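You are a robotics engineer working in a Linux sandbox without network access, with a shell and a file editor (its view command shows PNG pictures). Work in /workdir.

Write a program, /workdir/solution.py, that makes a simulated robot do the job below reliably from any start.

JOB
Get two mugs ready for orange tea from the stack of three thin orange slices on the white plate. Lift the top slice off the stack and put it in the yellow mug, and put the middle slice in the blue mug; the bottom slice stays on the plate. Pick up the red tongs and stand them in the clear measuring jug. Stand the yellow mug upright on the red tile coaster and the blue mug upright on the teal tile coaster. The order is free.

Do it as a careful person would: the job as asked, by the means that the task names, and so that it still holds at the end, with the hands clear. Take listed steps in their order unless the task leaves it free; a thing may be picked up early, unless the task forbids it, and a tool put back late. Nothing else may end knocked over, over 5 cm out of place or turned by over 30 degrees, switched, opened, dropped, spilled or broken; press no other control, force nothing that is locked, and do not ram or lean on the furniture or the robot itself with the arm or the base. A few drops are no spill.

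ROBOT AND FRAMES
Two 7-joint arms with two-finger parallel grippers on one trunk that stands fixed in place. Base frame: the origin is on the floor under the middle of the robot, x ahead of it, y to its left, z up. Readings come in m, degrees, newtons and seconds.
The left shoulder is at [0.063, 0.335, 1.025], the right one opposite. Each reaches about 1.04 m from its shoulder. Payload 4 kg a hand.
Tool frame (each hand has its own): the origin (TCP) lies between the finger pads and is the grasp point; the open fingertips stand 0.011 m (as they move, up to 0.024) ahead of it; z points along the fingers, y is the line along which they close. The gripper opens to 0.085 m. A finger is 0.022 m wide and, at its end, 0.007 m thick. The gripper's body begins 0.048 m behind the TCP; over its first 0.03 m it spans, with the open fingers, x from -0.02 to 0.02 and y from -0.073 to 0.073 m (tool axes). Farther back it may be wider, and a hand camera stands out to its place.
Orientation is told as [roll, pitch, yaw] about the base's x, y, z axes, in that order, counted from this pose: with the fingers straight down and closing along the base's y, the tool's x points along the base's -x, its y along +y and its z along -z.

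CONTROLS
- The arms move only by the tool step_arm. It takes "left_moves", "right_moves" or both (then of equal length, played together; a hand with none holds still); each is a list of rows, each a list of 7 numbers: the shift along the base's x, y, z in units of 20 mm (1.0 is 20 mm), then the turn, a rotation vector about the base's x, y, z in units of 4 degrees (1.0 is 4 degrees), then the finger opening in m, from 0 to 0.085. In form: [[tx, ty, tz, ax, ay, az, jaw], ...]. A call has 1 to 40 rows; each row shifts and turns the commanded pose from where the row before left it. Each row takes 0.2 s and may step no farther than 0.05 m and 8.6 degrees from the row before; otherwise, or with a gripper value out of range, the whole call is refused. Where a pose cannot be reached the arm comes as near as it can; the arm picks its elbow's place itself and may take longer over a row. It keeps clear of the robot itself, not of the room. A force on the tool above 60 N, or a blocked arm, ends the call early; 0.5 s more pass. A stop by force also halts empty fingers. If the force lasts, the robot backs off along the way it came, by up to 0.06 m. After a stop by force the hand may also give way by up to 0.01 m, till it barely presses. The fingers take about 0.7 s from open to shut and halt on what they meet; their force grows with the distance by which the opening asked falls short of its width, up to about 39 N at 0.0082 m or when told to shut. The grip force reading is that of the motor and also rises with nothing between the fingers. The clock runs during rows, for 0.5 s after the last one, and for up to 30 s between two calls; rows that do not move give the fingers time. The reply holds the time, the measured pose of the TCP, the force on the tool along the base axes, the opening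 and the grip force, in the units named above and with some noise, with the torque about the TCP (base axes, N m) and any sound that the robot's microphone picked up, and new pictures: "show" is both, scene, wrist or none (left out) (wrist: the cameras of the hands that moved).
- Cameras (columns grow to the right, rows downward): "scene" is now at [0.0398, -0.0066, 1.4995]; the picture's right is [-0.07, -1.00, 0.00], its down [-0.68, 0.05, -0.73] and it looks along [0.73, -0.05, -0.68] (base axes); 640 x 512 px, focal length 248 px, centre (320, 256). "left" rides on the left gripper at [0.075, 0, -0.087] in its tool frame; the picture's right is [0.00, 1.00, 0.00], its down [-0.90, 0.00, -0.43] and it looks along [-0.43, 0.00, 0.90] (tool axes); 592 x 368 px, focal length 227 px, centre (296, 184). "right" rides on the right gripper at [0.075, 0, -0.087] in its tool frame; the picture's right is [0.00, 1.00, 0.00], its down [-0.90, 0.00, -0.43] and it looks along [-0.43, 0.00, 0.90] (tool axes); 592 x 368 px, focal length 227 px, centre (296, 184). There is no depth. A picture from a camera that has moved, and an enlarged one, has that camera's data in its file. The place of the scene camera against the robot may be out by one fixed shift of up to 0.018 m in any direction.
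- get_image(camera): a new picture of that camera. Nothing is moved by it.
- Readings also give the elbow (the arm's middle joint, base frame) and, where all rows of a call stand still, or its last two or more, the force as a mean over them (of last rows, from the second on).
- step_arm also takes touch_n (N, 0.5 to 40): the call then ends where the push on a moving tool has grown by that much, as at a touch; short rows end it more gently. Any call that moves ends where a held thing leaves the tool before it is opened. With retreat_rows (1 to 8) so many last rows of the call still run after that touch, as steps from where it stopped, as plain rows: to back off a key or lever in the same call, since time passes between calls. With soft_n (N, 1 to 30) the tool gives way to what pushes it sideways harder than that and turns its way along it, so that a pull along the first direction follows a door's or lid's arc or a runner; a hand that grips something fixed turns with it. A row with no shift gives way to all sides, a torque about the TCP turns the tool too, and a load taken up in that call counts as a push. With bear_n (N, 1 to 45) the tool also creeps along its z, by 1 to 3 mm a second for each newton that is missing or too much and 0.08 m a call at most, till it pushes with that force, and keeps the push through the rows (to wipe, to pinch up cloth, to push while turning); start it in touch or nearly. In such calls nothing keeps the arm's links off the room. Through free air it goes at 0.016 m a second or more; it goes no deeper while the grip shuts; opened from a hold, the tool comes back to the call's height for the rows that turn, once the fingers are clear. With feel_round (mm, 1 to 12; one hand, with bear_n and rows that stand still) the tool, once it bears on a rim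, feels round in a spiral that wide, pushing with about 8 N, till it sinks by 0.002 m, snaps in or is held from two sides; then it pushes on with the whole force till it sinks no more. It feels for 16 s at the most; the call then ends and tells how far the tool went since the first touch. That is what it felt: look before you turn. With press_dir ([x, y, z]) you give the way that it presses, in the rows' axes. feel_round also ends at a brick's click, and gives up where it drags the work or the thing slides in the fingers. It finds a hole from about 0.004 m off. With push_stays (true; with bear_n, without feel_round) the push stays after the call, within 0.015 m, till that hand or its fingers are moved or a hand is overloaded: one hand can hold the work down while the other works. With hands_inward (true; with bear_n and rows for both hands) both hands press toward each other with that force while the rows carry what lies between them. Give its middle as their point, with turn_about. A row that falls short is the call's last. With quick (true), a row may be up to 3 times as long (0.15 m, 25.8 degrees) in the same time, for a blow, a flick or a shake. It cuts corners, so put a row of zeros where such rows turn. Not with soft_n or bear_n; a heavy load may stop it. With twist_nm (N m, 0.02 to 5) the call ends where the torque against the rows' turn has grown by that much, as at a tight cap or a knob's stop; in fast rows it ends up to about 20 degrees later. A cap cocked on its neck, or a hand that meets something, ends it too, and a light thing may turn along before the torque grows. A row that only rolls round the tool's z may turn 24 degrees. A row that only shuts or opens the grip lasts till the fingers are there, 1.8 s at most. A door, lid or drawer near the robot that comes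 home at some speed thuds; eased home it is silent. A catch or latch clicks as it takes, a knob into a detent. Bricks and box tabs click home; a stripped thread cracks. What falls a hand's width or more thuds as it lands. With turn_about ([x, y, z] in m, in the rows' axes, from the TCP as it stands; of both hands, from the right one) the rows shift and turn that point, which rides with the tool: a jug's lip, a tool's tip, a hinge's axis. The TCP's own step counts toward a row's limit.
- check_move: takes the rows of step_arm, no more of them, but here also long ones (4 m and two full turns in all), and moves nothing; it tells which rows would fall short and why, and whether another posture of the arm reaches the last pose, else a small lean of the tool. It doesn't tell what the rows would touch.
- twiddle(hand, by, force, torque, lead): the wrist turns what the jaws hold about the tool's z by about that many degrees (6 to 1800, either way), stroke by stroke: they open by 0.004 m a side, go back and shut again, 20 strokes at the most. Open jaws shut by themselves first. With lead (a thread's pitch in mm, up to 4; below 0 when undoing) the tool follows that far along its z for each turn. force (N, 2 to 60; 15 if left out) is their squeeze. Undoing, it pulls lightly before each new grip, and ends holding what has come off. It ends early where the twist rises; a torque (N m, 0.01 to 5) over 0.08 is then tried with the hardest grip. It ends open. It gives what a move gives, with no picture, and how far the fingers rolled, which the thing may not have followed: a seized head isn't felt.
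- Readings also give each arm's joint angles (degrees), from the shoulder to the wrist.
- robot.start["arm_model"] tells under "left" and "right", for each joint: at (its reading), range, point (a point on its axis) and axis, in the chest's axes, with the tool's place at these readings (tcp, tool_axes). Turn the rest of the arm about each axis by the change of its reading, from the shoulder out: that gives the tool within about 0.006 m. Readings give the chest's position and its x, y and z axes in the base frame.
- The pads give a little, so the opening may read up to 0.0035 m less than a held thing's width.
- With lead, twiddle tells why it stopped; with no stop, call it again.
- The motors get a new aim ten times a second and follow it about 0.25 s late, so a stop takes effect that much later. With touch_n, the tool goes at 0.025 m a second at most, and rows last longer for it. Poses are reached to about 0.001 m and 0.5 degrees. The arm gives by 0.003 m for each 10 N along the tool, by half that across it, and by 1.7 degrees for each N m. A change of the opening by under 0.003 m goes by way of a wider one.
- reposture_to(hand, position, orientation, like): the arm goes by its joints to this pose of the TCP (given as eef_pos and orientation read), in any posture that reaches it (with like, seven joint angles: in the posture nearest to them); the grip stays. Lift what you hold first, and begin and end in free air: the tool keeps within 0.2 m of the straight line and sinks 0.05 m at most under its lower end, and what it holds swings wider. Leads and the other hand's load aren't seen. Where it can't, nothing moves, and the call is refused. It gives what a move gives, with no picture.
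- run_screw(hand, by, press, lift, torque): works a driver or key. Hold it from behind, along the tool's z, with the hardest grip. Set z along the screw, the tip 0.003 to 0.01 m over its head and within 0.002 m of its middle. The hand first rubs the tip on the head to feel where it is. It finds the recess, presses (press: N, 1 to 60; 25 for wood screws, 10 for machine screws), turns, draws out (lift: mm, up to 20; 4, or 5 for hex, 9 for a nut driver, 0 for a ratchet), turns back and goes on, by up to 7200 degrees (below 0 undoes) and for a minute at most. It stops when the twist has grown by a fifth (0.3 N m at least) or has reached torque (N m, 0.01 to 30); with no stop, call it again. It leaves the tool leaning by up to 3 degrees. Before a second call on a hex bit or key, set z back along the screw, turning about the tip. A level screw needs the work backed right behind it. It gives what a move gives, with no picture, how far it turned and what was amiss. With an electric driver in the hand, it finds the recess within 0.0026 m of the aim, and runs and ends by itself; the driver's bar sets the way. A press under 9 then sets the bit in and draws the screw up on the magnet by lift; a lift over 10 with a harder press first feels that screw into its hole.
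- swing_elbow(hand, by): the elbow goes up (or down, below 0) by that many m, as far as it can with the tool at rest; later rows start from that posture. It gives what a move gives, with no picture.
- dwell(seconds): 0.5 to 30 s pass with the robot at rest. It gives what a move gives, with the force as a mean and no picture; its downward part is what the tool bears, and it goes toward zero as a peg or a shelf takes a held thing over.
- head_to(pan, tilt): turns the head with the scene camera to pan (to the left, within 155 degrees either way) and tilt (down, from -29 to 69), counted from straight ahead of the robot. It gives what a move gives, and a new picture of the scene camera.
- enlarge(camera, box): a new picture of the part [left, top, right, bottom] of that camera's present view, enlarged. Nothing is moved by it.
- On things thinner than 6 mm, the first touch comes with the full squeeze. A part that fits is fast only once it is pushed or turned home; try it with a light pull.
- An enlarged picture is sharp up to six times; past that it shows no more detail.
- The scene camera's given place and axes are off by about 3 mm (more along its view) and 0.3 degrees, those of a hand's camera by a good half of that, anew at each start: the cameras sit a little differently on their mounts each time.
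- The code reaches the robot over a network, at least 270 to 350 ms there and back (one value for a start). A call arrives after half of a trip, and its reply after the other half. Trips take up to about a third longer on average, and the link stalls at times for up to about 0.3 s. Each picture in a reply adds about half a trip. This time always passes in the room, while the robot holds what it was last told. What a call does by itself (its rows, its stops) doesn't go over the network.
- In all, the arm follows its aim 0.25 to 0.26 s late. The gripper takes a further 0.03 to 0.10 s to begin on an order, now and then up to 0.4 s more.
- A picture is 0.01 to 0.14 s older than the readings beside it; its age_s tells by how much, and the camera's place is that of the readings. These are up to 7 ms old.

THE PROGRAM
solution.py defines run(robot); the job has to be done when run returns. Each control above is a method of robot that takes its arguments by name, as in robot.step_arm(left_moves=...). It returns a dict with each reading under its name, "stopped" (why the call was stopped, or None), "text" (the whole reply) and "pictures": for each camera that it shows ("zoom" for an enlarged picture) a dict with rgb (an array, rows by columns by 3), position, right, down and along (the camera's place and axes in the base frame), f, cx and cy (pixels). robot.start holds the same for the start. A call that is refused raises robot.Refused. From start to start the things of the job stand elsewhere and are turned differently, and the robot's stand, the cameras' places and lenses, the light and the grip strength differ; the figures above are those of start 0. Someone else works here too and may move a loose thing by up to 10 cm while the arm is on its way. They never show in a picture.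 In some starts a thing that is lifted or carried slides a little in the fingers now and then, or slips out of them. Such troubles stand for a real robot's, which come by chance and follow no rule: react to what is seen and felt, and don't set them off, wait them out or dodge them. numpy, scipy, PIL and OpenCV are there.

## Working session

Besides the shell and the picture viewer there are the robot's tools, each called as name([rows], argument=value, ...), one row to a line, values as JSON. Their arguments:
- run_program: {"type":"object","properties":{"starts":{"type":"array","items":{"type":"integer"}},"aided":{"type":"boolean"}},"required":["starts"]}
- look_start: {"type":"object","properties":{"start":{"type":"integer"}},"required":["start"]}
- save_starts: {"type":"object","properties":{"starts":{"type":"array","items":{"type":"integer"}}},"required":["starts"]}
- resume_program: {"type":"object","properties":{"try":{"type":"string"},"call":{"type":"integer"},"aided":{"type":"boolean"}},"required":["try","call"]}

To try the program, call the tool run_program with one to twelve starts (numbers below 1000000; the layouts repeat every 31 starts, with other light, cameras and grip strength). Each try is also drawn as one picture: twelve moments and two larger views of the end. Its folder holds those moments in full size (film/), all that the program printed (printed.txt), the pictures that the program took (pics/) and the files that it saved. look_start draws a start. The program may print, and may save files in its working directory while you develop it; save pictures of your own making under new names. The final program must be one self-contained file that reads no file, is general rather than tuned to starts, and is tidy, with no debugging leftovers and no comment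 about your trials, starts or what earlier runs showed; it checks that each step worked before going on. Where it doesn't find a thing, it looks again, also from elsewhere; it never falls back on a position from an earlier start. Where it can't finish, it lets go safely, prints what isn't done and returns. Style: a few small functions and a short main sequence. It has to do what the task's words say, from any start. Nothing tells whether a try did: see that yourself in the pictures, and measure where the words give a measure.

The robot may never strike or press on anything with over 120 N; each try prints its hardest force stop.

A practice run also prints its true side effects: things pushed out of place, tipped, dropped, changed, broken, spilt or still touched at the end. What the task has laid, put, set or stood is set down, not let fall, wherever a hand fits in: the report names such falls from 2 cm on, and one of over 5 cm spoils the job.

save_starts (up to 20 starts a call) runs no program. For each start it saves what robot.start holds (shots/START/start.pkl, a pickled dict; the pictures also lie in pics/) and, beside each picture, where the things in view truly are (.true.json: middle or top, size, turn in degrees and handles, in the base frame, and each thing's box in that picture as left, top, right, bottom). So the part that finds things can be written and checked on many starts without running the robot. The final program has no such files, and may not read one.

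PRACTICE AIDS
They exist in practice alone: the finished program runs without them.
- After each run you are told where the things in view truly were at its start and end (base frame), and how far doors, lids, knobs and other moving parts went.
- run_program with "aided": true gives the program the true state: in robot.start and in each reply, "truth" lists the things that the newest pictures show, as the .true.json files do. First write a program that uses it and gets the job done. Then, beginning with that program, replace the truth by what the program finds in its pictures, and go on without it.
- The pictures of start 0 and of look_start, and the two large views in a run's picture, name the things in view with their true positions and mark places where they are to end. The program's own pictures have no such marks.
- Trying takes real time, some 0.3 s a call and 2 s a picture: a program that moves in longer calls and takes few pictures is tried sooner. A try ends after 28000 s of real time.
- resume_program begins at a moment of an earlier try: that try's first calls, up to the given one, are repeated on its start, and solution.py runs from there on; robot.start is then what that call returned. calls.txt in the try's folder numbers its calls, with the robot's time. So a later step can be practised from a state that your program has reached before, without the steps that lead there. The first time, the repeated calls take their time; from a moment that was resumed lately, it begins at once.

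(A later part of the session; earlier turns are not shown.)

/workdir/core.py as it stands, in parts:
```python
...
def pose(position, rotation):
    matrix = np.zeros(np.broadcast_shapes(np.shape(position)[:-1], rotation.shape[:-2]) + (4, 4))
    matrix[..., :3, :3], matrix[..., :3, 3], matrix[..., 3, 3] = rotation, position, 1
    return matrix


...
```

```bash
cd /workdir && head -150 runs/007_start0/log.txt | cut -c1-230
```

```text
      T orange slice [0.56, -0.431, 0.9] yaw 90.0 tilt 0 [0.896, 0.904] 
      T mug [0.49, -0.004, 0.92] yaw -19.0 tilt 0 [0.875, 0.965] 
      T orange slice [0.56, -0.431, 0.892] yaw 90.0 tilt 0 [0.888, 0.896] 
      T mug [0.498, -0.174, 0.92] yaw -103.0 tilt 0 [0.875, 0.965] 
      T tongs [0.776, 0.157, 0.89] yaw 16.0 tilt 0 [0.875, 0.905] 
      T measuring jug [0.505, 0.231, 0.947] yaw 120.0 tilt 0 [0.875, 1.02] 
      T tile coaster [0.848, -0.088, 0.879] yaw 41.0 tilt 0 [0.875, 0.883] 
      T tile coaster [0.648, -0.089, 0.879] yaw 79.0 tilt 0 [0.875, 0.883] 
1 t8 l 35  [0.35 0.6  1.25] err [-2.1 1.2 -0.4] jaw 0.085 w 0.0851 g 0 F [0 0 -1] J [7 -4 48 75 2 88 2] 
2 t15 r 33  [ 0.35 -0.6   1.25] err [-0.5 -1.6 0.1] jaw 0.085 w 0.0853 g 0 F [1 -0 -0] J [48 -15 69 75 20 90 -14] 
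SURVEY
3 t18 l 11  [0.35 0.24 1.25] err [-1.7 -1.1 0.5] jaw 0.085 w 0.0851 g 0 F [-1 0 -0] J [28 -17 -2 89 12 85 -28] 
4 t19 l 1  [0.35 0.24 1.25] err [-1.4 -0.8 0.4] jaw 0.085 w 0.0851 g 0 F [0 0 -1] J [28 -17 -2 89 12 85 -28] 
5 t23 l 10  [0.64 0.22 1.22] err [-0.9 0.2 0.3] jaw 0.085 w 0.0851 g 0 F [0 0 0] J [20 12 7 72 8 59 -16] 
6 t24 l 1  [0.64 0.22 1.22] err [-1.4 0.1 0.7] jaw 0.085 w 0.0851 g 0 F [0 0 -0] J [20 12 7 72 8 58 -16] 
7 t28 l 14  [0.35 0.6  1.25] err [-1.4 1.9 0.6] jaw 0.085 w 0.0851 g 0 F [-1 0 -0] J [-7 -3 36 74 0 88 3] 
8 t30 r 11  [ 0.35 -0.24  1.25] err [0.2 -0.6 -0.1] jaw 0.085 w 0.0853 g 0 F [0 -0 -0] J [49 -18 10 89 20 87 -36] 
9 t32 r 1  [ 0.35 -0.24  1.25] err [0.5 -1.0 0.0] jaw 0.085 w 0.0853 g 0 F [0 0 -0] J [49 -18 10 89 20 87 -36] 
10 t35 r 10  [ 0.64 -0.22  1.22] err [0.4 -0.4 -0.5] jaw 0.085 w 0.0853 g 0 F [-0 -0 0] J [37 13 29 73 0 58 -11] 
      T fruit plate [0.577, -0.401, 0.884] yaw 90.0 tilt 0 [0.875, 0.892] dist 0.39
      T orange slice [0.56, -0.431, 0.884] yaw 90.0 tilt 0 [0.88, 0.888] dist 0.40
11 t36 r 1  [ 0.64 -0.22  1.22] err [-0.1 -0.3 0.2] jaw 0.085 w 0.0853 g 0 F [-0 0 1] J [37 13 29 73 1 58 -11] 
12 t40 r 14  [ 0.35 -0.6   1.25] err [0.2 -0.3 -0.3] jaw 0.085 w 0.0853 g 0 F [0 -0 1] J [21 -5 58 75 5 88 -1] 
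    F yellow mug [0.4715 0.0015 0.875 ] -16 m0.76  1.2s
    F blue mug [ 0.5015 -0.1555  0.875 ] -100 m0.64  1.0s
    F red coaster [ 0.849 -0.087  0.875] 42 m0.93  0.4s
    F teal coaster [ 0.648 -0.088  0.875] 78 m0.93  0.4s
    F stack [ 0.561  -0.4305  0.904 ] 0 m0.74  1.0s
    F stray slice [0.8155 0.7175 0.886 ] 0 m0.07  0.9s
    F plate [ 0.577 -0.399  0.875] 0 m0.71  0.3s
    F jug [0.51   0.2185 0.875 ] 117 m0.59  1.4s
    F tongs [0.7834 0.146  0.875 ] 17 m0.98  2.5s
    F tongs stood None 0 m0.00  0.0s
    F tray [0.698 0.476 0.875] 0 m0.63  0.0s
ERRAND a slice in the yellow mug
  PLAN left 214.16 [ 0.56  -0.428  0.92 ] az-60 t30 xaz-60 0.7s
  PLAN right 0.52 [ 0.561 -0.43   0.917] az0 t0 xaz-30 0.5s
13 t53 r 11  [ 0.561 -0.43   0.987] err [1.1 0.5 -1.2] jaw 0.072 w 0.0727 g 0 F [0 0 -0] J [15 35 46 78 -25 77 2] 
14 t54 r 1  [ 0.561 -0.43   0.987] err [0.8 0.3 -0.8] jaw 0.072 w 0.0727 g 0 F [0 0 -1] J [15 35 46 78 -25 77 2] 
    F teal coaster [ 0.648 -0.091  0.875] 78 m0.28 d[0.0 -3.0 0.0] 0.1s
    F stack [ 0.562  -0.4315  0.904 ] 0 m0.58 d[1.0 -1.0 0.0] 0.2s
    F plate [ 0.578 -0.401  0.875] 0 m0.52 d[1.0 -2.0 0.0] 0.0s
  PLAN right 0.52 [ 0.562 -0.432  0.917] az0 t0 xaz-30 0.7s
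15 t59 r 2  [ 0.561 -0.43   0.987] err [0.8 0.3 -0.8] jaw 0.000 w 0.0003 g 32 F [0 -0 -0] J [15 35 46 78 -25 77 2] 
16 t60 r 4  [ 0.562 -0.432  0.948] err [0.7 0.3 -1.1] jaw 0.000 w 0.0003 g 31 F [1 -1 0] J [15 37 46 82 -27 72 4] 
17 t64 r 26 touch [ 0.561 -0.432  0.898] err [0.5 -0.0 28.9] jaw 0.000 w 0.0003 g 29 F [0 1 2] J [14 38 45 84 -28 69 4] stopped in row 13 (right hand): the force on the tool changed by as much as was asked; the commanded pose now 
      T plate drawer [0.665, -0.106, 0.64] yaw None tilt None None dist 0.45
18 t66 r 4  [ 0.562 -0.432  0.967] err [-0.1 0.3 -0.2] jaw 0.000 w 0.0003 g 31 F [0 0 -0] J [15 36 46 80 -26 74 3] 
  TOP 0.0285
19 t68 r 2  [ 0.562 -0.432  0.967] err [0.0 0.4 -0.5] jaw 0.072 w 0.0725 g 0 F [-0 0 -1] J [15 36 46 80 -26 74 3] 
20 t69 r 1  [ 0.562 -0.432  0.967] err [0.0 0.4 -0.5] jaw 0.072 w 0.0725 g 0 F [-0 1 0] J [15 36 46 80 -26 74 3] 
21 t71 r 4  [ 0.562 -0.432  0.929] err [-0.3 0.2 -0.5] jaw 0.072 w 0.0725 g 0 F [0 0 0] J [14 38 44 84 -27 69 4] 
22 t73 r 5 touch [ 0.562 -0.432  0.917] err [0.1 0.6 0.0] jaw 0.072 w 0.0725 g 0 F [-1 0 0] J [14 39 44 85 -28 67 4] 
23 t74 r 2 touch [ 0.561 -0.432  0.917] err [0.5 0.7 -0.3] jaw 0.072 w 0.0725 g 0 F [-0 0 0] J [14 39 44 85 -28 67 4] 
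24 t76 r 2  [ 0.561 -0.432  0.917] err [0.6 0.7 0.0] jaw 0.052 w 0.0551 g 11 F [0 1 2] J [14 39 44 85 -28 67 4] 
25 t78 r 5  [ 0.561 -0.432  0.942] err [0.2 0.7 -0.2] jaw 0.052 w 0.0551 g 11 F [0 0 1] J [14 37 44 83 -26 71 3] 
      T orange slice [0.56, -0.43, 0.924] yaw 90.0 tilt 0 [0.92, 0.928] tool [-2.1 -0.4 17.7]
  PLACE [0.472 0.002 0.991] az0 t0 xaz-30
26 t80 r 20  [ 0.556 -0.066  0.998] err [15.4 -308.2 -48.6] jaw 0.052 w 0.0518 g 0 F [0 2 -1] J [21 37 45 82 -26 72 -3] stopped in row 5 (right hand): the held thing left the tool; the commanded pose is now the measured one
      T orange slice [0.566, -0.39, 0.895] yaw 87.0 tilt 23 [0.878, 0.912] tool [3.5 16.4 54.8]
TROUBLE the right arm was stopped or fell short
27 t82 r 2  [ 0.571 -0.374  0.95 ] err [0.1 -2.4 0.6] jaw 0.072 w 0.0719 g 0 F [0 0 -0] J [20 37 45 82 -26 72 -3] 
28 t85 r 8  [ 0.571 -0.374  1.02 ] err [-0.7 -2.5 0.1] jaw 0.072 w 0.0719 g 0 F [-0 0 -0] J [20 33 46 74 -23 82 -6] 
29 t88 r 11  [ 0.35 -0.6   1.25] err [-0.3 -3.2 0.0] jaw 0.085 w 0.0849 g 0 F [0 1 0] J [21 -5 59 75 5 88 -1] 
END {}
SURVEY
30 t91 l 11  [0.35 0.24 1.25] err [-0.9 1.2 0.9] jaw 0.085 w 0.0851 g 0 F [1 -1 -0] J [12 -18 -10 89 7 83 -21] 
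31 t92 l 1  [0.35 0.24 1.25] err [-1.0 1.2 0.9] jaw 0.085 w 0.0851 g 0 F [1 1 1] J [12 -18 -10 89 7 83 -21] 
32 t96 l 10  [0.64 0.22 1.22] err [-1.3 1.2 -0.6] jaw 0.085 w 0.0851 g 0 F [1 -0 0] J [10 12 -7 73 13 58 -19] 
33 t96 l 1  [0.64 0.22 1.22] err [-1.7 1.1 -0.2] jaw 0.085 w 0.0851 g 0 F [1 -1 1] J [10 12 -7 73 13 58 -19] 
34 t100 l 14  [0.35 0.6  1.25] err [-1.2 1.6 0.9] jaw 0.085 w 0.0851 g 0 F [-1 0 -0] J [-20 -2 24 74 -1 88 4] 
35 t104 r 11  [ 0.35 -0.24  1.25] err [-1.2 -3.1 0.3] jaw 0.085 w 0.0849 g 0 F [0 0 -0] J [36 -18 3 89 16 85 -31] 
36 t105 r 1  [ 0.35 -0.24  1.25] err [-1.3 -3.1 0.5] jaw 0.085 w 0.0849 g 0 F [0 -0 -0] J [36 -18 3 89 16 85 -31] 
37 t108 r 10  [ 0.64 -0.22  1.22] err [0.1 -2.2 0.2] jaw 0.085 w 0.0849 g 0 F [1 -0 -1] J [26 12 15 73 5 58 -14] 
38 t109 r 1  [ 0.64 -0.22  1.22] err [-0.1 -2.2 0.6] jaw 0.085 w 0.0849 g 0 F [-0 0 -0] J [26 12 15 73 5 58 -14] 
39 t113 r 14  [ 0.35 -0.6   1.25] err [-0.7 -3.4 1.2] jaw 0.085 w 0.0849 g 0 F [0 0 0] J [6 -3 47 74 2 88 2] 
    F yellow mug [0.472  0.0015 0.875 ] -16 m0.76 d[0.5 0.0 0.0] 0.9s
    F blue mug [ 0.5015 -0.1555  0.875 ] -100 m0.63 d[0.0 0.0 0.0] 0.9s
    F red coaster [ 0.848 -0.086  0.875] 42 m0.92 d[-1.0 1.0 0.0] 0.2s
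    F teal coaster [ 0.648 -0.088  0.875] 78 m0.93 d[0.0 0.0 0.0] 0.2s
    F stack [ 0.5555 -0.425   0.904 ] 0 m0.56 d[-6.5 6.5 0.0] 1.1s
    F stray slice [ 0.5745 -0.384   0.886 ] 0 m0.21  1.0s
    F plate [ 0.579 -0.397  0.875] 0 m0.69 d[1.0 4.0 0.0] 0.1s
    F jug [0.51   0.2185 0.875 ] 117 m0.61 d[0.0 0.0 0.0] 1.0s
    F tongs [0.7842 0.1467 0.875 ] 17 m0.98 d[0.8 0.6 0.0] 0.7s
    F tongs stood None 0 m0.00  0.0s
    F tray [0.698 0.476 0.875] 0 m0.62 d[0.0 0.0 0.0] 0.0s
ERRAND a slice in the yellow mug
  PLAN left 212.40 [ 0.554 -0.423  0.92 ] az-60 t30 xaz-60 0.9s
  PLAN right 0.52 [ 0.556 -0.425  0.917] az0 t0 xaz15 0.9s
40 t124 r 11  [ 0.556 -0.425  0.987] err [0.1 -3.6 -0.2] jaw 0.072 w 0.0719 g 0 F [0 -1 0] J [8 31 32 79 -16 74 40] 
41 t125 r 1  [ 0.556 -0.425  0.987] err [0.1 -3.6 -0.1] jaw 0.072 w 0.0719 g 0 F [-0 0 1] J [8 31 32 80 -16 74 39] 
    F stack [ 0.5645 -0.4275  0.904 ] 0 m0.35 d[9.0 -2.5 0.0] 0.3s
    F plate [ 0.58  -0.399  0.875] 0 m0.41 d[1.0 -2.0 0.0] 0.0s
TROUBLE the stack is not where it was
42 t129 r 2  [ 0.556 -0.425  0.987] err [0.1 -3.6 -0.2] jaw 0.072 w 0.0719 g 0 F [-1 -0 1] J [8 31 32 80 -16 74 39] 
43 t131 r 8  [ 0.556 -0.425  1.057] err [-0.2 -3.1 0.4] jaw 0.072 w 0.0719 g 0 F [-0 0 0] J [7 28 32 70 -14 85 37] 
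44 t134 r 10  [ 0.35 -0.6   1.25] err [0.0 -3.0 -1.0] jaw 0.085 w 0.0846 g 0 F [-0 0 0] J [3 -3 45 75 2 87 2] 
END {}
SURVEY
45 t138 l 11  [0.35 0.24 1.25] err [-1.0 1.2 0.0] jaw 0.085 w 0.0851 g 0 F [0 1 1] J [0 -18 -16 89 2 83 -16] 
46 t139 l 1  [0.35 0.24 1.25] err [-0.6 1.6 0.0] jaw 0.085 w 0.0851 g 0 F [0 -1 0] J [0 -18 -16 89 2 83 -16] 
47 t142 l 10  [0.64 0.22 1.22] err [0.5 1.7 0.9] jaw 0.085 w 0.0851 g 0 F [1 0 -1] J [2 14 -18 72 17 60 -22] 
48 t143 l 1  [0.64 0.22 1.22] err [0.0 1.9 1.4] jaw 0.085 w 0.0851 g 0 F [1 -0 1] J [2 13 -18 72 17 60 -22] 
49 t147 l 14  [0.35 0.6  1.25] err [-2.1 1.2 0.9] jaw 0.085 w 0.0851 g 0 F [0 -1 -1] J [-30 -2 15 74 -2 88 5] 
50 t150 r 11  [ 0.35 -0.24  1.25] err [-0.6 -2.0 0.5] jaw 0.085 w 0.0846 g 0 F [0 -0 0] J [25 -17 -3 89 12 84 -27] 
51 t151 r 1  [ 0.35 -0.24  1.25] err [-0.2 -2.4 0.4] jaw 0.085 w 0.0846 g 0 F [0 -0 -1] J [25 -17 -3 89 12 84 -27] 
52 t154 r 10  [ 0.64 -0.22  1.22] err [0.6 -2.9 0.5] jaw 0.085 w 0.0846 g 0 F [-0 -1 1] J [19 12 5 72 9 59 -17] 
53 t156 r 1  [ 0.64 -0.22  1.22] err [0.1 -2.7 0.6] jaw 0.085 w 0.0846 g 0 F [-0 -0 -0] J [19 12 5 72 9 58 -17] 
54 t160 r 14  [ 0.35 -0.6   1.25] err [-0.1 -2.0 0.9] jaw 0.085 w 0.0846 g 0 F [-0 -0 -0] J [-9 -2 33 74 1 88 2] 
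    F yellow mug [0.4715 0.0015 0.875 ] -16 m0.74 d[-0.5 0.0 0.0] 0.9s
    F blue mug [ 0.5015 -0.1555  0.875 ] -100 m0.64 d[0.0 0.0 0.0] 0.8s
    F red coaster [ 0.848 -0.087  0.875] 42 m0.92 d[0.0 -1.0 0.0] 0.1s
    F teal coaster [ 0.648 -0.088  0.875] 78 m0.93 d[0.0 0.0 0.0] 0.1s
    F stack [ 0.555  -0.4235  0.904 ] 0 m0.53 d[-0.5 1.5 0.0] 0.8s
    F stray slice [ 0.5715 -0.3815  0.886 ] 0 m0.19  0.8s
    F plate [ 0.578 -0.398  0.875] 0 m0.74 d[-2.0 1.0 0.0] 0.1s
    F jug [0.5095 0.219  0.875 ] 117 m0.57 d[-0.5 0.5 0.0] 0.7s
    F tongs [0.7831 0.1463 0.875 ] 17 m0.98 d[-1.1 -0.3 0.0] 0.7s
    F tongs stood None 0 m0.00  0.0s
    F tray [0.698 0.476 0.875] 0 m0.61 d[0.0 0.0 0.0] 0.0s
ERRAND a slice in the yellow mug
  PLAN left 212.22 [ 0.554 -0.421  0.92 ] az-60 t30 xaz-60 0.8s
  PLAN right 0.70 [ 0.555 -0.424  0.917] az0 t0 xaz-30 0.7s
55 t169 r 11  [ 0.555 -0.424  0.987] err [0.5 -2.9 -0.2] jaw 0.072 w 0.0720 g 0 F [1 0 -0] J [3 30 24 79 -12 73 -10] 
56 t170 r 1  [ 0.555 -0.424  0.987] err [0.4 -2.9 -0.1] jaw 0.072 w 0.0720 g 0 F [-0 -0 1] J [3 30 24 80 -12 73 -10] 
    F teal coaster [ 0.648 -0.091  0.875] 78 m0.25 d[0.0 -3.0 0.0] 0.1s
    F stack [ 0.566  -0.4315  0.904 ] 0 m0.39 d[11.0 -8.0 0.0] 0.3s
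    F plate [ 0.579 -0.4    0.875] 0 m0.53 d[1.0 -2.0 0.0] 0.0s
TROUBLE the stack is not where it was
57 t173 r 2  [ 0.555 -0.424  0.987] err [0.4 -2.9 -0.2] jaw 0.072 w 0.0720 g 0 F [-0 -1 -1] J [3 30 24 80 -12 73 -10] 
58 t176 r 8  [ 0.555 -0.424  1.057] err [0.1 -2.1 -0.0] jaw 0.072 w 0.0720 g 0 F [0 0 -0] J [3 28 24 70 -11 84 -11] 
59 t179 r 10  [ 0.35 -0.6   1.25] err [0.3 -1.7 -0.4] jaw 0.085 w 0.0850 g 0 F [0 0 -0] J [-8 -3 34 75 0 87 2] 
END {}
SURVEY
60 t182 l 11  [0.35 0.24 1.25] err [-1.0 2.2 0.1] jaw 0.085 w 0.0851 g 0 F [0 -0 0] J [-11 -20 -21 89 -2 83 -11] 
61 t184 l 1  [0.35 0.24 1.25] err [-1.2 2.2 0.2] jaw 0.085 w 0.0851 g 0 F [0 1 0] J [-11 -20 -21 89 -2 83 -11] 
62 t187 l 10  [0.64 0.22 1.22] err [-1.2 1.4 0.1] jaw 0.085 w 0.0851 g 0 F [0 -0 -1] J [-5 14 -28 72 21 60 -25] 
63 t188 l 1  [0.64 0.22 1.22] err [-1.2 1.6 0.0] jaw 0.085 w 0.0851 g 0 F [-0 0 1] J [-5 14 -28 72 21 60 -25] 
64 t192 l 14  [0.35 0.6  1.25] err [-1.5 1.6 1.4] jaw 0.085 w 0.0851 g 0 F [0 0 0] J [-39 -1 6 74 -2 88 5] 
65 t195 r 11  [ 0.35 -0.24  1.25] err [-1.5 -2.2 -0.5] jaw 0.085 w 0.0850 g 0 F [-1 -0 0] J [14 -18 -9 89 8 83 -22] 
66 t196 r 1  [ 0.35 -0.24  1.25] err [-1.1 -2.6 -0.3] jaw 0.085 w 0.0850 g 0 F [0 0 1] J [14 -18 -9 89 7 83 -22] 
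67 t199 r 10  [ 0.64 -0.22  1.22] err [1.6 -2.0 0.2] jaw 0.085 w 0.0850 g 0 F [-0 -0 0] J [11 13 -6 72 13 59 -20] 
68 t200 r 1  [ 0.64 -0.22  1.22] err [0.9 -1.9 0.7] jaw 0.085 w 0.0850 g 0 F [-1 -0 -0] J [11 13 -6 72 13 59 -20] 
69 t204 r 14  [ 0.35 -0.6   1.25] err [0.4 -1.9 0.3] jaw 0.085 w 0.0850 g 0 F [0 -0 0] J [-19 -2 25 74 -0 88 3] 
    F yellow mug [0.472  0.0015 0.875 ] -16 m0.76 d[0.5 0.0 0.0] 0.6s
    F blue mug [ 0.502 -0.156  0.875] -100 m0.66 d[0.5 -0.5 0.0] 0.7s
    F red coaster [ 0.848 -0.086  0.875] 42 m0.92 d[0.0 1.0 0.0] 0.1s
    F teal coaster [ 0.648 -0.088  0.875] 78 m0.93 d[0.0 0.0 0.0] 0.1s
    F stack [ 0.5565 -0.426   0.904 ] 0 m0.52 d[1.5 -2.5 0.0] 0.7s
```

```bash
cd /workdir && cat > lg.py <<'E'
import sys,re
def show(path, lo=0, hi=10**9, brief=False):
    insurvey=False; n=0
    for l in open(path):
        l=l.rstrip()
        m=re.match(r'(\d+) ',l)
        if m: n=int(m.group(1))
        if not lo<=n<=hi: continue
        if l.startswith('SURVEY'): insurvey=True; continue
        if l.startswith('ERRAND'): insurvey=False
        if insurvey and not (l.startswith('      T') or l.startswith('TROUBLE') or 'stopped' in l or 'reach' in l or re.search(r'F (stack|stray|tongs stood).* m0\.[3-9]',l)): continue
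        if 'drawer' in l: continue
        if l.startswith('    F') and not insurvey:
            d=re.search(r'd\[(\S+) (\S+)',l)
            if brief and d and abs(float(d.group(1)))+abs(float(d.group(2)))<8: continue
        if brief and m and not ('stopped' in l or 'reach' in l or 'sound' in l): continue
        l=re.sub(r'stopped in row (\d+) \(\w+ hand\): the force on the tool changed.*',r'TOUCH r\1',l)
        l=re.sub(r'; the commanded pose.*','',l)
        if not ('stopped' in l or 'reach' in l): l=re.sub(r' J \[.*?\]','',l)
        print(re.sub(r' +',' ',l)[:220])
a=sys.argv[1:]; b='-b' in a; a=[x for x in a if x!='-b']
show('runs/%s/log.txt'%a[0], *map(int,a[1:]), brief=b)
E
python3 lg.py 007_start0 70 330 -b | grep -v PLAN | head -120
```

```text
 T mug [0.49, -0.003, 0.95] yaw -19.0 tilt 0 [0.905, 0.995] tool [-2.5 9.2 29.0]
 PLACE [ 0.848 -0.086 0.953] az8 t35 xaz8
 T mug [0.742, -0.015, 0.948] yaw -25.0 tilt 0 [0.903, 0.994] tool [-3.9 9.9 29.2]
 PLACE [ 0.848 -0.087 0.953] az8 t35 xaz8
 T mug [0.863, -0.096, 0.95] yaw -27.0 tilt 1 [0.905, 0.996] tool [-4.0 10.0 29.8]
80 t242 r 14 touch [ 0.848 -0.086 0.936] err [1.0 -2.4 18.7] jaw 0.000 w 0.0776 g 39 F [0 0 -2] TOUCH r10
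 T mug [0.864, -0.096, 0.928] yaw -27.0 tilt 0 [0.883, 0.974] tool [-3.9 9.5 29.6]
END {}
 F stack [ 0.555 -0.4235 0.904 ] 0 m0.51 d[-1.5 2.5 0.0] 0.8s
 F stack [ 0.557 -0.4315 0.904 ] 0 m0.57 d[2.0 -8.0 0.0] 1.8s
 F stray slice [ 0.57 -0.388 0.886] 0 m0.40 1.7s
ERRAND the yellow mug on the red coaster
TROUBLE there is no way to take the yellow mug to the red coaster
END {}
 F stack [ 0.5555 -0.4235 0.904 ] 0 m0.55 d[-1.5 8.0 0.0] 0.7s
 F stack [ 0.557 -0.4315 0.904 ] 0 m0.60 d[1.5 -8.0 0.0] 1.6s
 F stray slice [ 0.5735 -0.3895 0.886 ] 0 m0.40 1.6s
ERRAND the yellow mug on the red coaster
TROUBLE there is no way to take the yellow mug to the red coaster
END {}
 F stack [ 0.5555 -0.4235 0.904 ] 0 m0.53 d[-1.5 8.0 0.0] 0.8s
 F stack [ 0.5575 -0.432 0.904 ] 0 m0.57 d[2.0 -8.5 0.0] 1.6s
 F stray slice [ 0.573 -0.3895 0.886 ] 0 m0.43 1.2s
ERRAND the blue mug on the teal coaster
 T mug [0.499, -0.174, 0.95] yaw -103.0 tilt 0 [0.905, 0.995] tool [-0.8 5.3 29.8]
 PLACE [ 0.647 -0.09 0.953] az-88 t35 xaz-88
 T mug [0.516, -0.166, 0.949] yaw -103.0 tilt 0 [0.904, 0.994] tool [-0.6 5.9 30.6]
 PLACE [ 0.647 -0.09 0.953] az-88 t35 xaz-88
 T mug [0.643, -0.105, 0.951] yaw -107.0 tilt 0 [0.906, 0.997] tool [-0.8 5.6 30.3]
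156 t483 l 14 touch [ 0.646 -0.092 0.936] err [1.8 1.7 16.6] jaw 0.000 w 0.0808 g 39 F [-1 0 -2] TOUCH r11
 T mug [0.642, -0.107, 0.928] yaw -107.0 tilt 0 [0.883, 0.973] tool [-1.0 5.8 29.9]
END {}
 F stack [ 0.5605 -0.43 0.896 ] 0 m0.55 d[3.0 2.0 -8.0] 0.5s
 F stray slice [ 0.57 -0.386 0.886] 0 m0.41 d[-3.0 3.5 0.0] 0.3s
 F stray slice [ 0.57 -0.386 0.886] 0 m0.41 0.5s
 F stack [ 0.5575 -0.432 0.904 ] 0 m0.57 d[-3.0 -2.0 8.0] 1.0s
 F stray slice [ 0.5735 -0.3895 0.886 ] 0 m0.44 1.0s
ERRAND the tongs in the jug
 T tongs [0.78, 0.146, 0.89] yaw 10.0 tilt 0 [0.875, 0.905] tool [79.7 -0.5 56.1]
 T tongs [0.78, 0.143, 0.89] yaw 9.0 tilt 0 [0.875, 0.905] tool [79.1 2.3 55.7]
 T tongs [0.78, 0.144, 0.929] yaw 9.0 tilt 0 [0.914, 0.944] tool [79.6 1.7 55.0]
 PLACE [0.472 0.284 1.097] az-60 t82 xaz120
 T tongs [0.607, 0.218, 1.154] yaw 30.0 tilt 58 [1.047, 1.262] tool [79.5 1.5 56.3]
 F blue mug [ 0.6462 -0.0929 0.883 ] -180 m0.19 d[-4.0 -4.0 0.0] 0.1s
 PLACE [0.473 0.283 1.097] az-60 t82 xaz120
 T tongs [0.497, 0.245, 1.175] yaw -37.0 tilt 107 [1.04, 1.31] tool [79.7 1.0 55.1]
190 t586 l 38 touch [0.471 0.284 1.078] err [1.8 -3.5 109.0] jaw 0.000 w 0.0148 g 38 F [1 -1 -2] J [-175 -24 -116 116 -82 118 -45] left hand out of reach, approached as far as the arm can: row 16 (row 16: joint 1, 6 at i
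 T tongs [0.496, 0.243, 1.1] yaw -36.0 tilt 107 [0.965, 1.235] tool [79.4 1.7 56.1]
 T tongs [0.497, 0.246, 1.176] yaw -37.0 tilt 107 [1.042, 1.311] tool [79.8 1.8 56.0]
TROUBLE the tongs do not come down on the jug's floor
 T tongs [0.781, 0.144, 0.928] yaw 9.0 tilt 0 [0.912, 0.944] tool [78.9 1.9 56.1]
193 t600 l 18 touch [0.688 0.117 0.896] err [1.4 0.1 11.1] jaw 0.000 w 0.0148 g 38 F [0 -1 0] TOUCH r16
 T tongs [0.782, 0.142, 0.89] yaw 9.0 tilt 0 [0.875, 0.905] tool [79.3 1.4 56.5]
 T tongs [0.778, 0.157, 0.89] yaw 16.0 tilt 0 [0.875, 0.905] tool [80.5 -13.7 56.2]
END {}
 F stack [ 0.56 -0.4295 0.896 ] 0 m0.53 d[2.5 2.5 -8.0] 0.5s
 F stray slice [ 0.57 -0.3855 0.886 ] 0 m0.41 d[-3.5 4.0 0.0] 0.3s
 F stray slice [ 0.57 -0.3855 0.886 ] 0 m0.41 0.5s
 F stack [ 0.5575 -0.431 0.904 ] 0 m0.58 d[-2.5 -1.5 8.0] 1.4s
 F stray slice [ 0.573 -0.3885 0.886 ] 0 m0.48 1.2s
ERRAND the tongs in the jug
 T tongs [0.782, 0.145, 0.89] yaw 9.0 tilt 0 [0.875, 0.905] tool [78.9 -1.3 53.7]
 T tongs [0.782, 0.141, 0.89] yaw 8.0 tilt 0 [0.875, 0.905] tool [78.0 2.0 53.3]
 T tongs [0.782, 0.141, 0.93] yaw 8.0 tilt 0 [0.914, 0.945] tool [78.5 2.1 53.2]
 PLACE [0.472 0.283 1.097] az-60 t82 xaz120
 T tongs [0.606, 0.213, 1.154] yaw 26.0 tilt 61 [1.043, 1.265] tool [75.0 1.3 58.0]
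 F yellow mug [ 0.8522 -0.0993 0.875 ] 100 m0.57 d[-3.5 -15.5 0.0] 0.1s
 PLACE [0.473 0.282 1.097] az-60 t82 xaz120
 T tongs [0.499, 0.243, 1.179] yaw -40.0 tilt 110 [1.046, 1.312] tool [75.5 1.5 58.5]
227 t706 l 38 touch [0.473 0.281 1.078] err [1.1 0.2 114.8] jaw 0.000 w 0.0147 g 39 F [-1 0 -0] J [-176 -23 -117 115 -82 118 -46] left hand out of reach, approached as far as the arm can: row 15 (row 15: joint 1, 6 at it
 T tongs [0.499, 0.242, 1.109] yaw -39.0 tilt 110 [0.976, 1.243] tool [76.0 1.9 58.1]
 T tongs [0.498, 0.243, 1.179] yaw -40.0 tilt 110 [1.046, 1.312] tool [76.1 1.2 57.5]
TROUBLE the tongs do not come down on the jug's floor
 T tongs [0.78, 0.142, 0.923] yaw 9.0 tilt 3 [0.9, 0.946] tool [75.9 1.7 59.1]
230 t721 l 18 touch [0.693 0.12 0.897] err [-1.2 -1.3 9.5] jaw 0.000 w 0.0147 g 39 F [-0 1 1] TOUCH r16
 T tongs [0.782, 0.143, 0.89] yaw 9.0 tilt 0 [0.875, 0.905] tool [77.6 1.5 54.7]
 T tongs [0.778, 0.157, 0.89] yaw 15.0 tilt 0 [0.875, 0.905] tool [77.9 -13.2 54.4]
END {}
 F stack [ 0.561 -0.4295 0.896 ] 0 m0.53 d[3.5 1.5 -8.0] 0.6s
 F stray slice [ 0.571 -0.3855 0.886 ] 0 m0.40 d[-2.0 3.0 0.0] 0.4s
 F stray slice [ 0.571 -0.3855 0.886 ] 0 m0.40 0.6s
 F stack [ 0.557 -0.4315 0.904 ] 0 m0.58 d[-4.0 -2.0 8.0] 1.3s
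 F stray slice [ 0.5735 -0.3895 0.886 ] 0 m0.44 1.2s
ERRAND the tongs in the jug
 T tongs [0.782, 0.144, 0.89] yaw 9.0 tilt 0 [0.875, 0.905] tool [80.6 -0.1 55.0]
 T tongs [0.782, 0.141, 0.89] yaw 7.0 tilt 0 [0.875, 0.905] tool [79.9 2.4 54.7]
 T tongs [0.782, 0.141, 0.929] yaw 7.0 tilt 0 [0.914, 0.944] tool [80.0 2.2 54.8]
 PLACE [0.472 0.283 1.097] az-60 t82 xaz120
 T tongs [0.607, 0.218, 1.156] yaw 28.0 tilt 58 [1.048, 1.263] tool [79.5 1.1 54.3]
 PLACE [0.473 0.282 1.097] az-60 t82 xaz120
 T tongs [0.496, 0.248, 1.176] yaw -36.0 tilt 107 [1.041, 1.31] tool [79.9 1.8 54.4]
264 t830 l 39 touch [0.474 0.281 1.077] err [-1.0 1.8 116.3] jaw 0.000 w 0.0148 g 39 F [-0 1 -2] J [-175 -23 -117 115 -83 118 -46] left hand out of reach, approached as far as the arm can: row 15 (row 15: joint 1, 6 at i
 T tongs [0.497, 0.246, 1.106] yaw -35.0 tilt 107 [0.971, 1.241] tool [80.3 1.7 55.3]
 T tongs [0.496, 0.245, 1.176] yaw -36.0 tilt 107 [1.041, 1.31] tool [79.7 1.7 54.8]
TROUBLE the tongs do not come down on the jug's floor
 T tongs [0.783, 0.143, 0.922] yaw 8.0 tilt 4 [0.898, 0.946] tool [76.3 1.3 61.2]
267 t844 l 18 touch [0.69 0.119 0.896] err [0.5 0.2 11.4] jaw 0.000 w 0.0148 g 39 F [2 -0 1] TOUCH r15
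 T tongs [0.782, 0.143, 0.89] yaw 8.0 tilt 0 [0.875, 0.905] tool [78.1 1.9 56.3]
 T tongs [0.777, 0.16, 0.89] yaw 17.0 tilt 0 [0.875, 0.905] tool [77.8 -16.4 55.2]
END {}
 F stack [ 0.5605 -0.43 0.896 ] 0 m0.52 d[3.5 1.5 -8.0] 0.7s
 F stray slice [ 0.57 -0.386 0.886] 0 m0.45 d[-3.5 3.5 0.0] 0.4s
 F stray slice [ 0.57 -0.386 0.886] 0 m0.45 0.7s
 F stack [ 0.5595 -0.431 0.896 ] 0 m0.60 d[-1.0 -1.0 0.0] 1.4s
 F stray slice [ 0.57 -0.387 0.886] 0 m0.48 d[0.0 -1.0 0.0] 0.8s
 F stray slice [ 0.57 -0.387 0.886] 0 m0.48 1.4s
ERRAND a slice in the yellow mug
TROUBLE the stray slice is not where it was
END {}
 F stack [ 0.5595 -0.429 0.896 ] 0 m0.51 d[0.0 2.0 0.0] 0.5s
 F stray slice [ 0.5715 -0.3855 0.886 ] 0 m0.40 d[1.5 1.5 0.0] 0.4s
 F stray slice [ 0.5715 -0.3855 0.886 ] 0 m0.40 0.5s
 F stack [ 0.5575 -0.432 0.904 ] 0 m0.59 d[-2.0 -3.0 8.0] 1.3s
 F stray slice [ 0.574 -0.39 0.886] 0 m0.47 1.1s
ERRAND a slice in the yellow mug
 F stray slice [ 0.5655 -0.387 0.886 ] 0 m0.25 d[-8.5 3.0 0.0] 0.1s
TROUBLE the stray slice is not where it was
END {}
 F stack [ 0.5605 -0.429 0.896 ] 0 m0.53 d[3.0 3.0 -8.0] 0.7s
 F stray slice [ 0.57 -0.385 0.886] 0 m0.39 d[-4.0 5.0 0.0] 0.4s
```

```bash
cd /workdir && python3 lg.py 007_start2 0 231 -b | head -120
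```

```text
 T orange slice [0.497, -0.31, 0.9] yaw 90.0 tilt 0 [0.896, 0.904]
 T mug [0.435, 0.081, 0.92] yaw 92.0 tilt 0 [0.875, 0.965]
 T orange slice [0.497, -0.31, 0.892] yaw 90.0 tilt 0 [0.888, 0.896]
 T mug [0.571, 0.007, 0.92] yaw 52.0 tilt 0 [0.875, 0.965]
 T tongs [0.701, 0.36, 0.89] yaw -151.0 tilt 0 [0.875, 0.905]
 T measuring jug [0.453, 0.368, 0.947] yaw -84.0 tilt 0 [0.875, 1.02]
 T tile coaster [0.721, 0.108, 0.879] yaw -26.0 tilt 0 [0.875, 0.883]
 T tile coaster [0.708, -0.116, 0.879] yaw -19.0 tilt 0 [0.875, 0.883]
 T fruit plate [0.514, -0.28, 0.884] yaw 90.0 tilt 0 [0.875, 0.892]
 T orange slice [0.497, -0.31, 0.884] yaw 90.0 tilt 0 [0.88, 0.888]
 F stack [ 0.4965 -0.3115 0.904 ] 0 m0.74 0.9s
ERRAND a slice in the yellow mug
 PLAN left 1.22 [ 0.496 -0.309 0.92 ] az-75 t30 xaz-75 0.8s
 PLAN right 0.52 [ 0.496 -0.311 0.917] az0 t0 xaz75 0.9s
 PLAN right 0.52 [ 0.498 -0.308 0.917] az0 t0 xaz75 0.8s
17 t67 r 27 touch [ 0.496 -0.308 0.897] err [0.3 1.5 30.5] jaw 0.000 w 0.0000 g 14 F [-0 -1 0] TOUCH r12
 TOP 0.0289
TROUBLE the slice is not where it was
END {}
 F stack [ 0.498 -0.311 0.904] 0 m0.72 d[0.5 -3.0 0.0] 0.9s
ERRAND a slice in the yellow mug
 PLAN left 1.24 [ 0.497 -0.309 0.92 ] az-75 t30 xaz-75 0.8s
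 PLAN right 0.65 [ 0.498 -0.311 0.917] az0 t0 xaz15 0.6s
 PLAN right 0.65 [ 0.5 -0.309 0.917] az0 t0 xaz15 0.9s
38 t129 r 27 touch [ 0.5 -0.31 0.898] err [0.3 0.3 29.2] jaw 0.000 w 0.0000 g 15 F [1 0 1] TOUCH r13
 TOP 0.0287
 T orange slice [0.497, -0.31, 0.924] yaw 90.0 tilt 0 [0.92, 0.928] tool [-1.6 -0.4 18.8]
 PLACE [0.436 0.06 0.995] az15 t8 xaz15
 T orange slice [0.454, -0.043, 0.992] yaw 90.0 tilt 6 [0.984, 1.0] tool [-1.0 -0.3 18.3]
 PLACE [0.433 0.064 0.995] az15 t8 xaz15
 T orange slice [0.436, 0.063, 0.996] yaw 90.0 tilt 8 [0.987, 1.005] tool [-0.9 -0.3 18.3]
 T orange slice [0.435, 0.063, 0.976] yaw 90.0 tilt 8 [0.967, 0.985] tool [-1.3 0.1 18.5]
 T orange slice [0.436, 0.063, 0.885] yaw 91.0 tilt 0 [0.881, 0.889] tool [-13.4 0.8 108.9]
TROUBLE the slice is not in the yellow mug
END {'rim': np.float32(0.44941473), 'inside': np.float32(0.26911095)}
 F stack [ 0.495 -0.302 0.904] 0 m0.72 d[-4.5 7.0 0.0] 0.7s
ERRAND a slice in the yellow mug
 PLAN left 1.33 [ 0.493 -0.3 0.92 ] az-45 t30 xaz-45 0.8s
 PLAN right 0.71 [ 0.495 -0.302 0.917] az0 t0 xaz90 0.6s
TROUBLE the stack is not where it was
END {'rim': np.float32(0.44941473), 'inside': np.float32(0.26911095)}
 F stack [ 0.496 -0.302 0.904] 0 m0.70 d[1.0 0.0 0.0] 1.1s
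ERRAND the yellow mug on the red coaster
 PLAN left 0.25 [0.438 0.06 0.945] az-60 t35 xaz-60 0.2s
 PLAN right 0.12 [0.438 0.06 0.945] az72 t35 xaz72 0.2s
 F tongs [0.7455 0.211 0.875 ] 54 m0.22 d[51.4 -162.7 0.0] 0.5s
 PLAN right 0.12 [0.437 0.064 0.945] az72 t35 xaz72 0.2s
 T orange slice [0.437, 0.063, 0.913] yaw 90.0 tilt 0 [0.909, 0.917] tool [-35.5 -0.0 49.5]
 T mug [0.436, 0.081, 0.948] yaw 92.0 tilt 0 [0.902, 0.993] tool [-1.6 -6.6 30.7]
 PLACE [0.719 0.109 0.953] az64 t35 xaz64
 T orange slice [0.571, 0.134, 0.912] yaw 87.0 tilt 0 [0.908, 0.916] tool [-35.9 0.2 50.2]
 T mug [0.571, 0.152, 0.947] yaw 88.0 tilt 0 [0.902, 0.992] tool [-2.1 -6.5 31.2]
 PLACE [0.72 0.11 0.953] az64 t35 xaz64
 T orange slice [0.721, 0.109, 0.911] yaw 82.0 tilt 0 [0.907, 0.915] tool [-36.1 0.1 49.3]
 T mug [0.723, 0.127, 0.946] yaw 84.0 tilt 0 [0.901, 0.991] tool [-1.8 -6.1 30.8]
93 t285 r 13 touch [0.719 0.11 0.94 ] err [1.8 -0.9 14.1] jaw 0.000 w 0.0809 g 25 F [-0 1 -1] TOUCH r9
 T orange slice [0.72, 0.109, 0.893] yaw 83.0 tilt 0 [0.889, 0.897] tool [-36.2 -0.1 49.6]
 T mug [0.722, 0.127, 0.928] yaw 84.0 tilt 0 [0.883, 0.973] tool [-2.0 -6.1 31.1]
END {}
 F stack [ 0.495 -0.3025 0.904 ] 0 m0.74 d[-1.0 -0.5 0.0] 0.8s
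ERRAND the blue mug on the teal coaster
 PLAN left 0.38 [ 0.562 -0.009 0.945] az24 t35 xaz24 0.2s
 PLAN right 0.10 [ 0.562 -0.009 0.945] az48 t35 xaz48 0.2s
 F tongs [0.6836 0.1963 0.875 ] 83 m0.19 d[-11.1 -177.2 0.0] 0.5s
 PLAN right 0.10 [ 0.56 -0.007 0.945] az48 t35 xaz48 0.2s
 T mug [0.572, 0.008, 0.95] yaw 52.0 tilt 0 [0.905, 0.995] tool [0.3 -1.0 31.8]
 PLACE [ 0.707 -0.114 0.953] az44 t35 xaz44
 T mug [0.603, -0.014, 0.95] yaw 51.0 tilt 0 [0.905, 0.995] tool [-0.0 -0.8 31.4]
 F tongs [0.6562 0.2021 0.875 ] 107 m0.16 d[-38.5 -171.4 0.0] 0.6s
 PLACE [ 0.708 -0.115 0.953] az44 t35 xaz44
 T mug [0.72, -0.104, 0.947] yaw 48.0 tilt 0 [0.902, 0.992] tool [-0.7 -0.9 31.4]
117 t357 r 13 touch [ 0.708 -0.113 0.939] err [-0.5 -2.1 15.1] jaw 0.000 w 0.0780 g 24 F [-0 -1 -1] TOUCH r9
 T mug [0.719, -0.102, 0.928] yaw 48.0 tilt 0 [0.883, 0.973] tool [-0.2 -1.3 31.7]
END {}
 F stack [ 0.495 -0.303 0.904] 0 m0.71 d[0.0 -0.5 0.0] 1.0s
ERRAND the tongs in the jug
 PLAN left 2.37 [0.665 0.358 0.906] az28 t25 xaz28 0.4s
 PLAN right 5.63 [0.657 0.343 0.908] az50 t50 xaz-174 0.4s
 T measuring jug [0.496, 0.326, 0.947] yaw -84.0 tilt 0 [0.875, 1.02] tool [-137.7 -49.1 -15.0]
 T rattan coaster [0.829, 0.639, 0.919] yaw 78.0 tilt 0 [0.915, 0.923] dist 0.36
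 T rattan coaster [0.83, 0.639, 0.911] yaw 102.0 tilt 0 [0.907, 0.915] dist 0.36
 PLAN left 2.46 [0.667 0.357 0.906] az29 t25 xaz29 0.4s
 T rattan coaster [0.829, 0.639, 0.919] yaw 78.0 tilt 0 [0.915, 0.923] dist 0.33
 T rattan coaster [0.83, 0.639, 0.911] yaw 102.0 tilt 0 [0.907, 0.915] dist 0.33
 T rattan coaster [0.83, 0.64, 0.903] yaw 21.0 tilt 0 [0.899, 0.907] dist 0.33
 T rattan coaster [0.83, 0.639, 0.911] yaw 102.0 tilt 0 [0.907, 0.915] dist 0.33
 T rattan coaster [0.829, 0.639, 0.919] yaw 78.0 tilt 0 [0.915, 0.923] dist 0.33
 T rattan coaster [0.83, 0.64, 0.903] yaw 21.0 tilt 0 [0.899, 0.907] dist 0.33
 T tongs [0.696, 0.373, 0.89] yaw -158.0 tilt 0 [0.875, 0.905] tool [23.7 -0.6 29.3]
 T rattan coaster [0.83, 0.639, 0.911] yaw 102.0 tilt 0 [0.907, 0.915] dist 0.33
 T rattan coaster [0.829, 0.639, 0.919] yaw 78.0 tilt 0 [0.915, 0.923] dist 0.33
 T rattan coaster [0.83, 0.64, 0.903] yaw 21.0 tilt 0 [0.899, 0.907] dist 0.33
 T rattan coaster [0.83, 0.639, 0.911] yaw 102.0 tilt 0 [0.907, 0.915] dist 0.33
 T rattan coaster [0.829, 0.639, 0.919] yaw 78.0 tilt 0 [0.915, 0.923] dist 0.33
 T rattan coaster [0.83, 0.64, 0.903] yaw 21.0 tilt 0 [0.899, 0.907] dist 0.33
 T tongs [0.695, 0.374, 0.929] yaw -159.0 tilt 0 [0.914, 0.944] tool [23.5 -1.8 28.7]
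 T rattan coaster [0.829, 0.639, 0.919] yaw 78.0 tilt 0 [0.915, 0.923] dist 0.33
 T rattan coaster [0.83, 0.639, 0.911] yaw 102.0 tilt 0 [0.907, 0.915] dist 0.33
 T rattan coaster [0.83, 0.64, 0.903] yaw 21.0 tilt 0 [0.899, 0.907] dist 0.33
 PLACE [0.457 0.357 1.06 ] az-75 t48 xaz105
 T tongs [0.593, 0.354, 1.148] yaw -144.0 tilt 21 [1.091, 1.204] tool [24.3 -1.9 29.1]
 F jug [0.4955 0.339 0.875 ] -81 m0.37 d[45.0 -42.0 0.0] 0.1s
 PLACE [0.457 0.357 1.06 ] az-75 t48 xaz105
 T tongs [0.453, 0.348, 1.19] yaw -102.0 tilt 73 [1.055, 1.325] tool [24.1 -2.0 29.4]
141 t432 l 39 touch [0.461 0.36 1.038] err [-6.0 -5.4 151.8] jaw 0.000 w 0.0109 g 24 F [0 1 -1] TOUCH r10
 T tongs [0.454, 0.349, 1.153] yaw -96.0 tilt 70 [1.02, 1.286] tool [23.8 -2.4 28.9]
 T tongs [0.455, 0.353, 1.19] yaw -96.0 tilt 70 [1.056, 1.323] tool [24.3 -2.3 28.1]
TROUBLE the tongs do not come down on the jug's floor
 T tongs [0.695, 0.374, 0.931] yaw -160.0 tilt 2 [0.91, 0.952] tool [24.0 -1.6 28.7]
 T rattan coaster [0.829, 0.639, 0.919] yaw 78.0 tilt 0 [0.915, 0.923] dist 0.33
 T rattan coaster [0.83, 0.639, 0.911] yaw 102.0 tilt 0 [0.907, 0.915] dist 0.33
 T rattan coaster [0.83, 0.64, 0.903] yaw 21.0 tilt 0 [0.899, 0.907] dist 0.33
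144 t445 l 19 touch [0.667 0.358 0.895] err [-0.7 -0.9 11.6] jaw 0.000 w 0.0109 g 24 F [-1 -0 -0] TOUCH r16
 T tongs [0.696, 0.375, 0.89] yaw -159.0 tilt 0 [0.875, 0.905] tool [24.3 -1.9 29.5]
 T rattan coaster [0.83, 0.639, 0.911] yaw 102.0 tilt 0 [0.907, 0.915] dist 0.33
 T rattan coaster [0.829, 0.639, 0.919] yaw 78.0 tilt 0 [0.915, 0.923] dist 0.33
 T rattan coaster [0.83, 0.64, 0.903] yaw 21.0 tilt 0 [0.899, 0.907] dist 0.33
 T tongs [0.701, 0.358, 0.89] yaw -151.0 tilt 0 [0.875, 0.905] tool [20.7 15.5 28.3]
 T rattan coaster [0.83, 0.639, 0.911] yaw 102.0 tilt 0 [0.907, 0.915] dist 0.33
 T rattan coaster [0.829, 0.639, 0.919] yaw 78.0 tilt 0 [0.915, 0.923] dist 0.33
```

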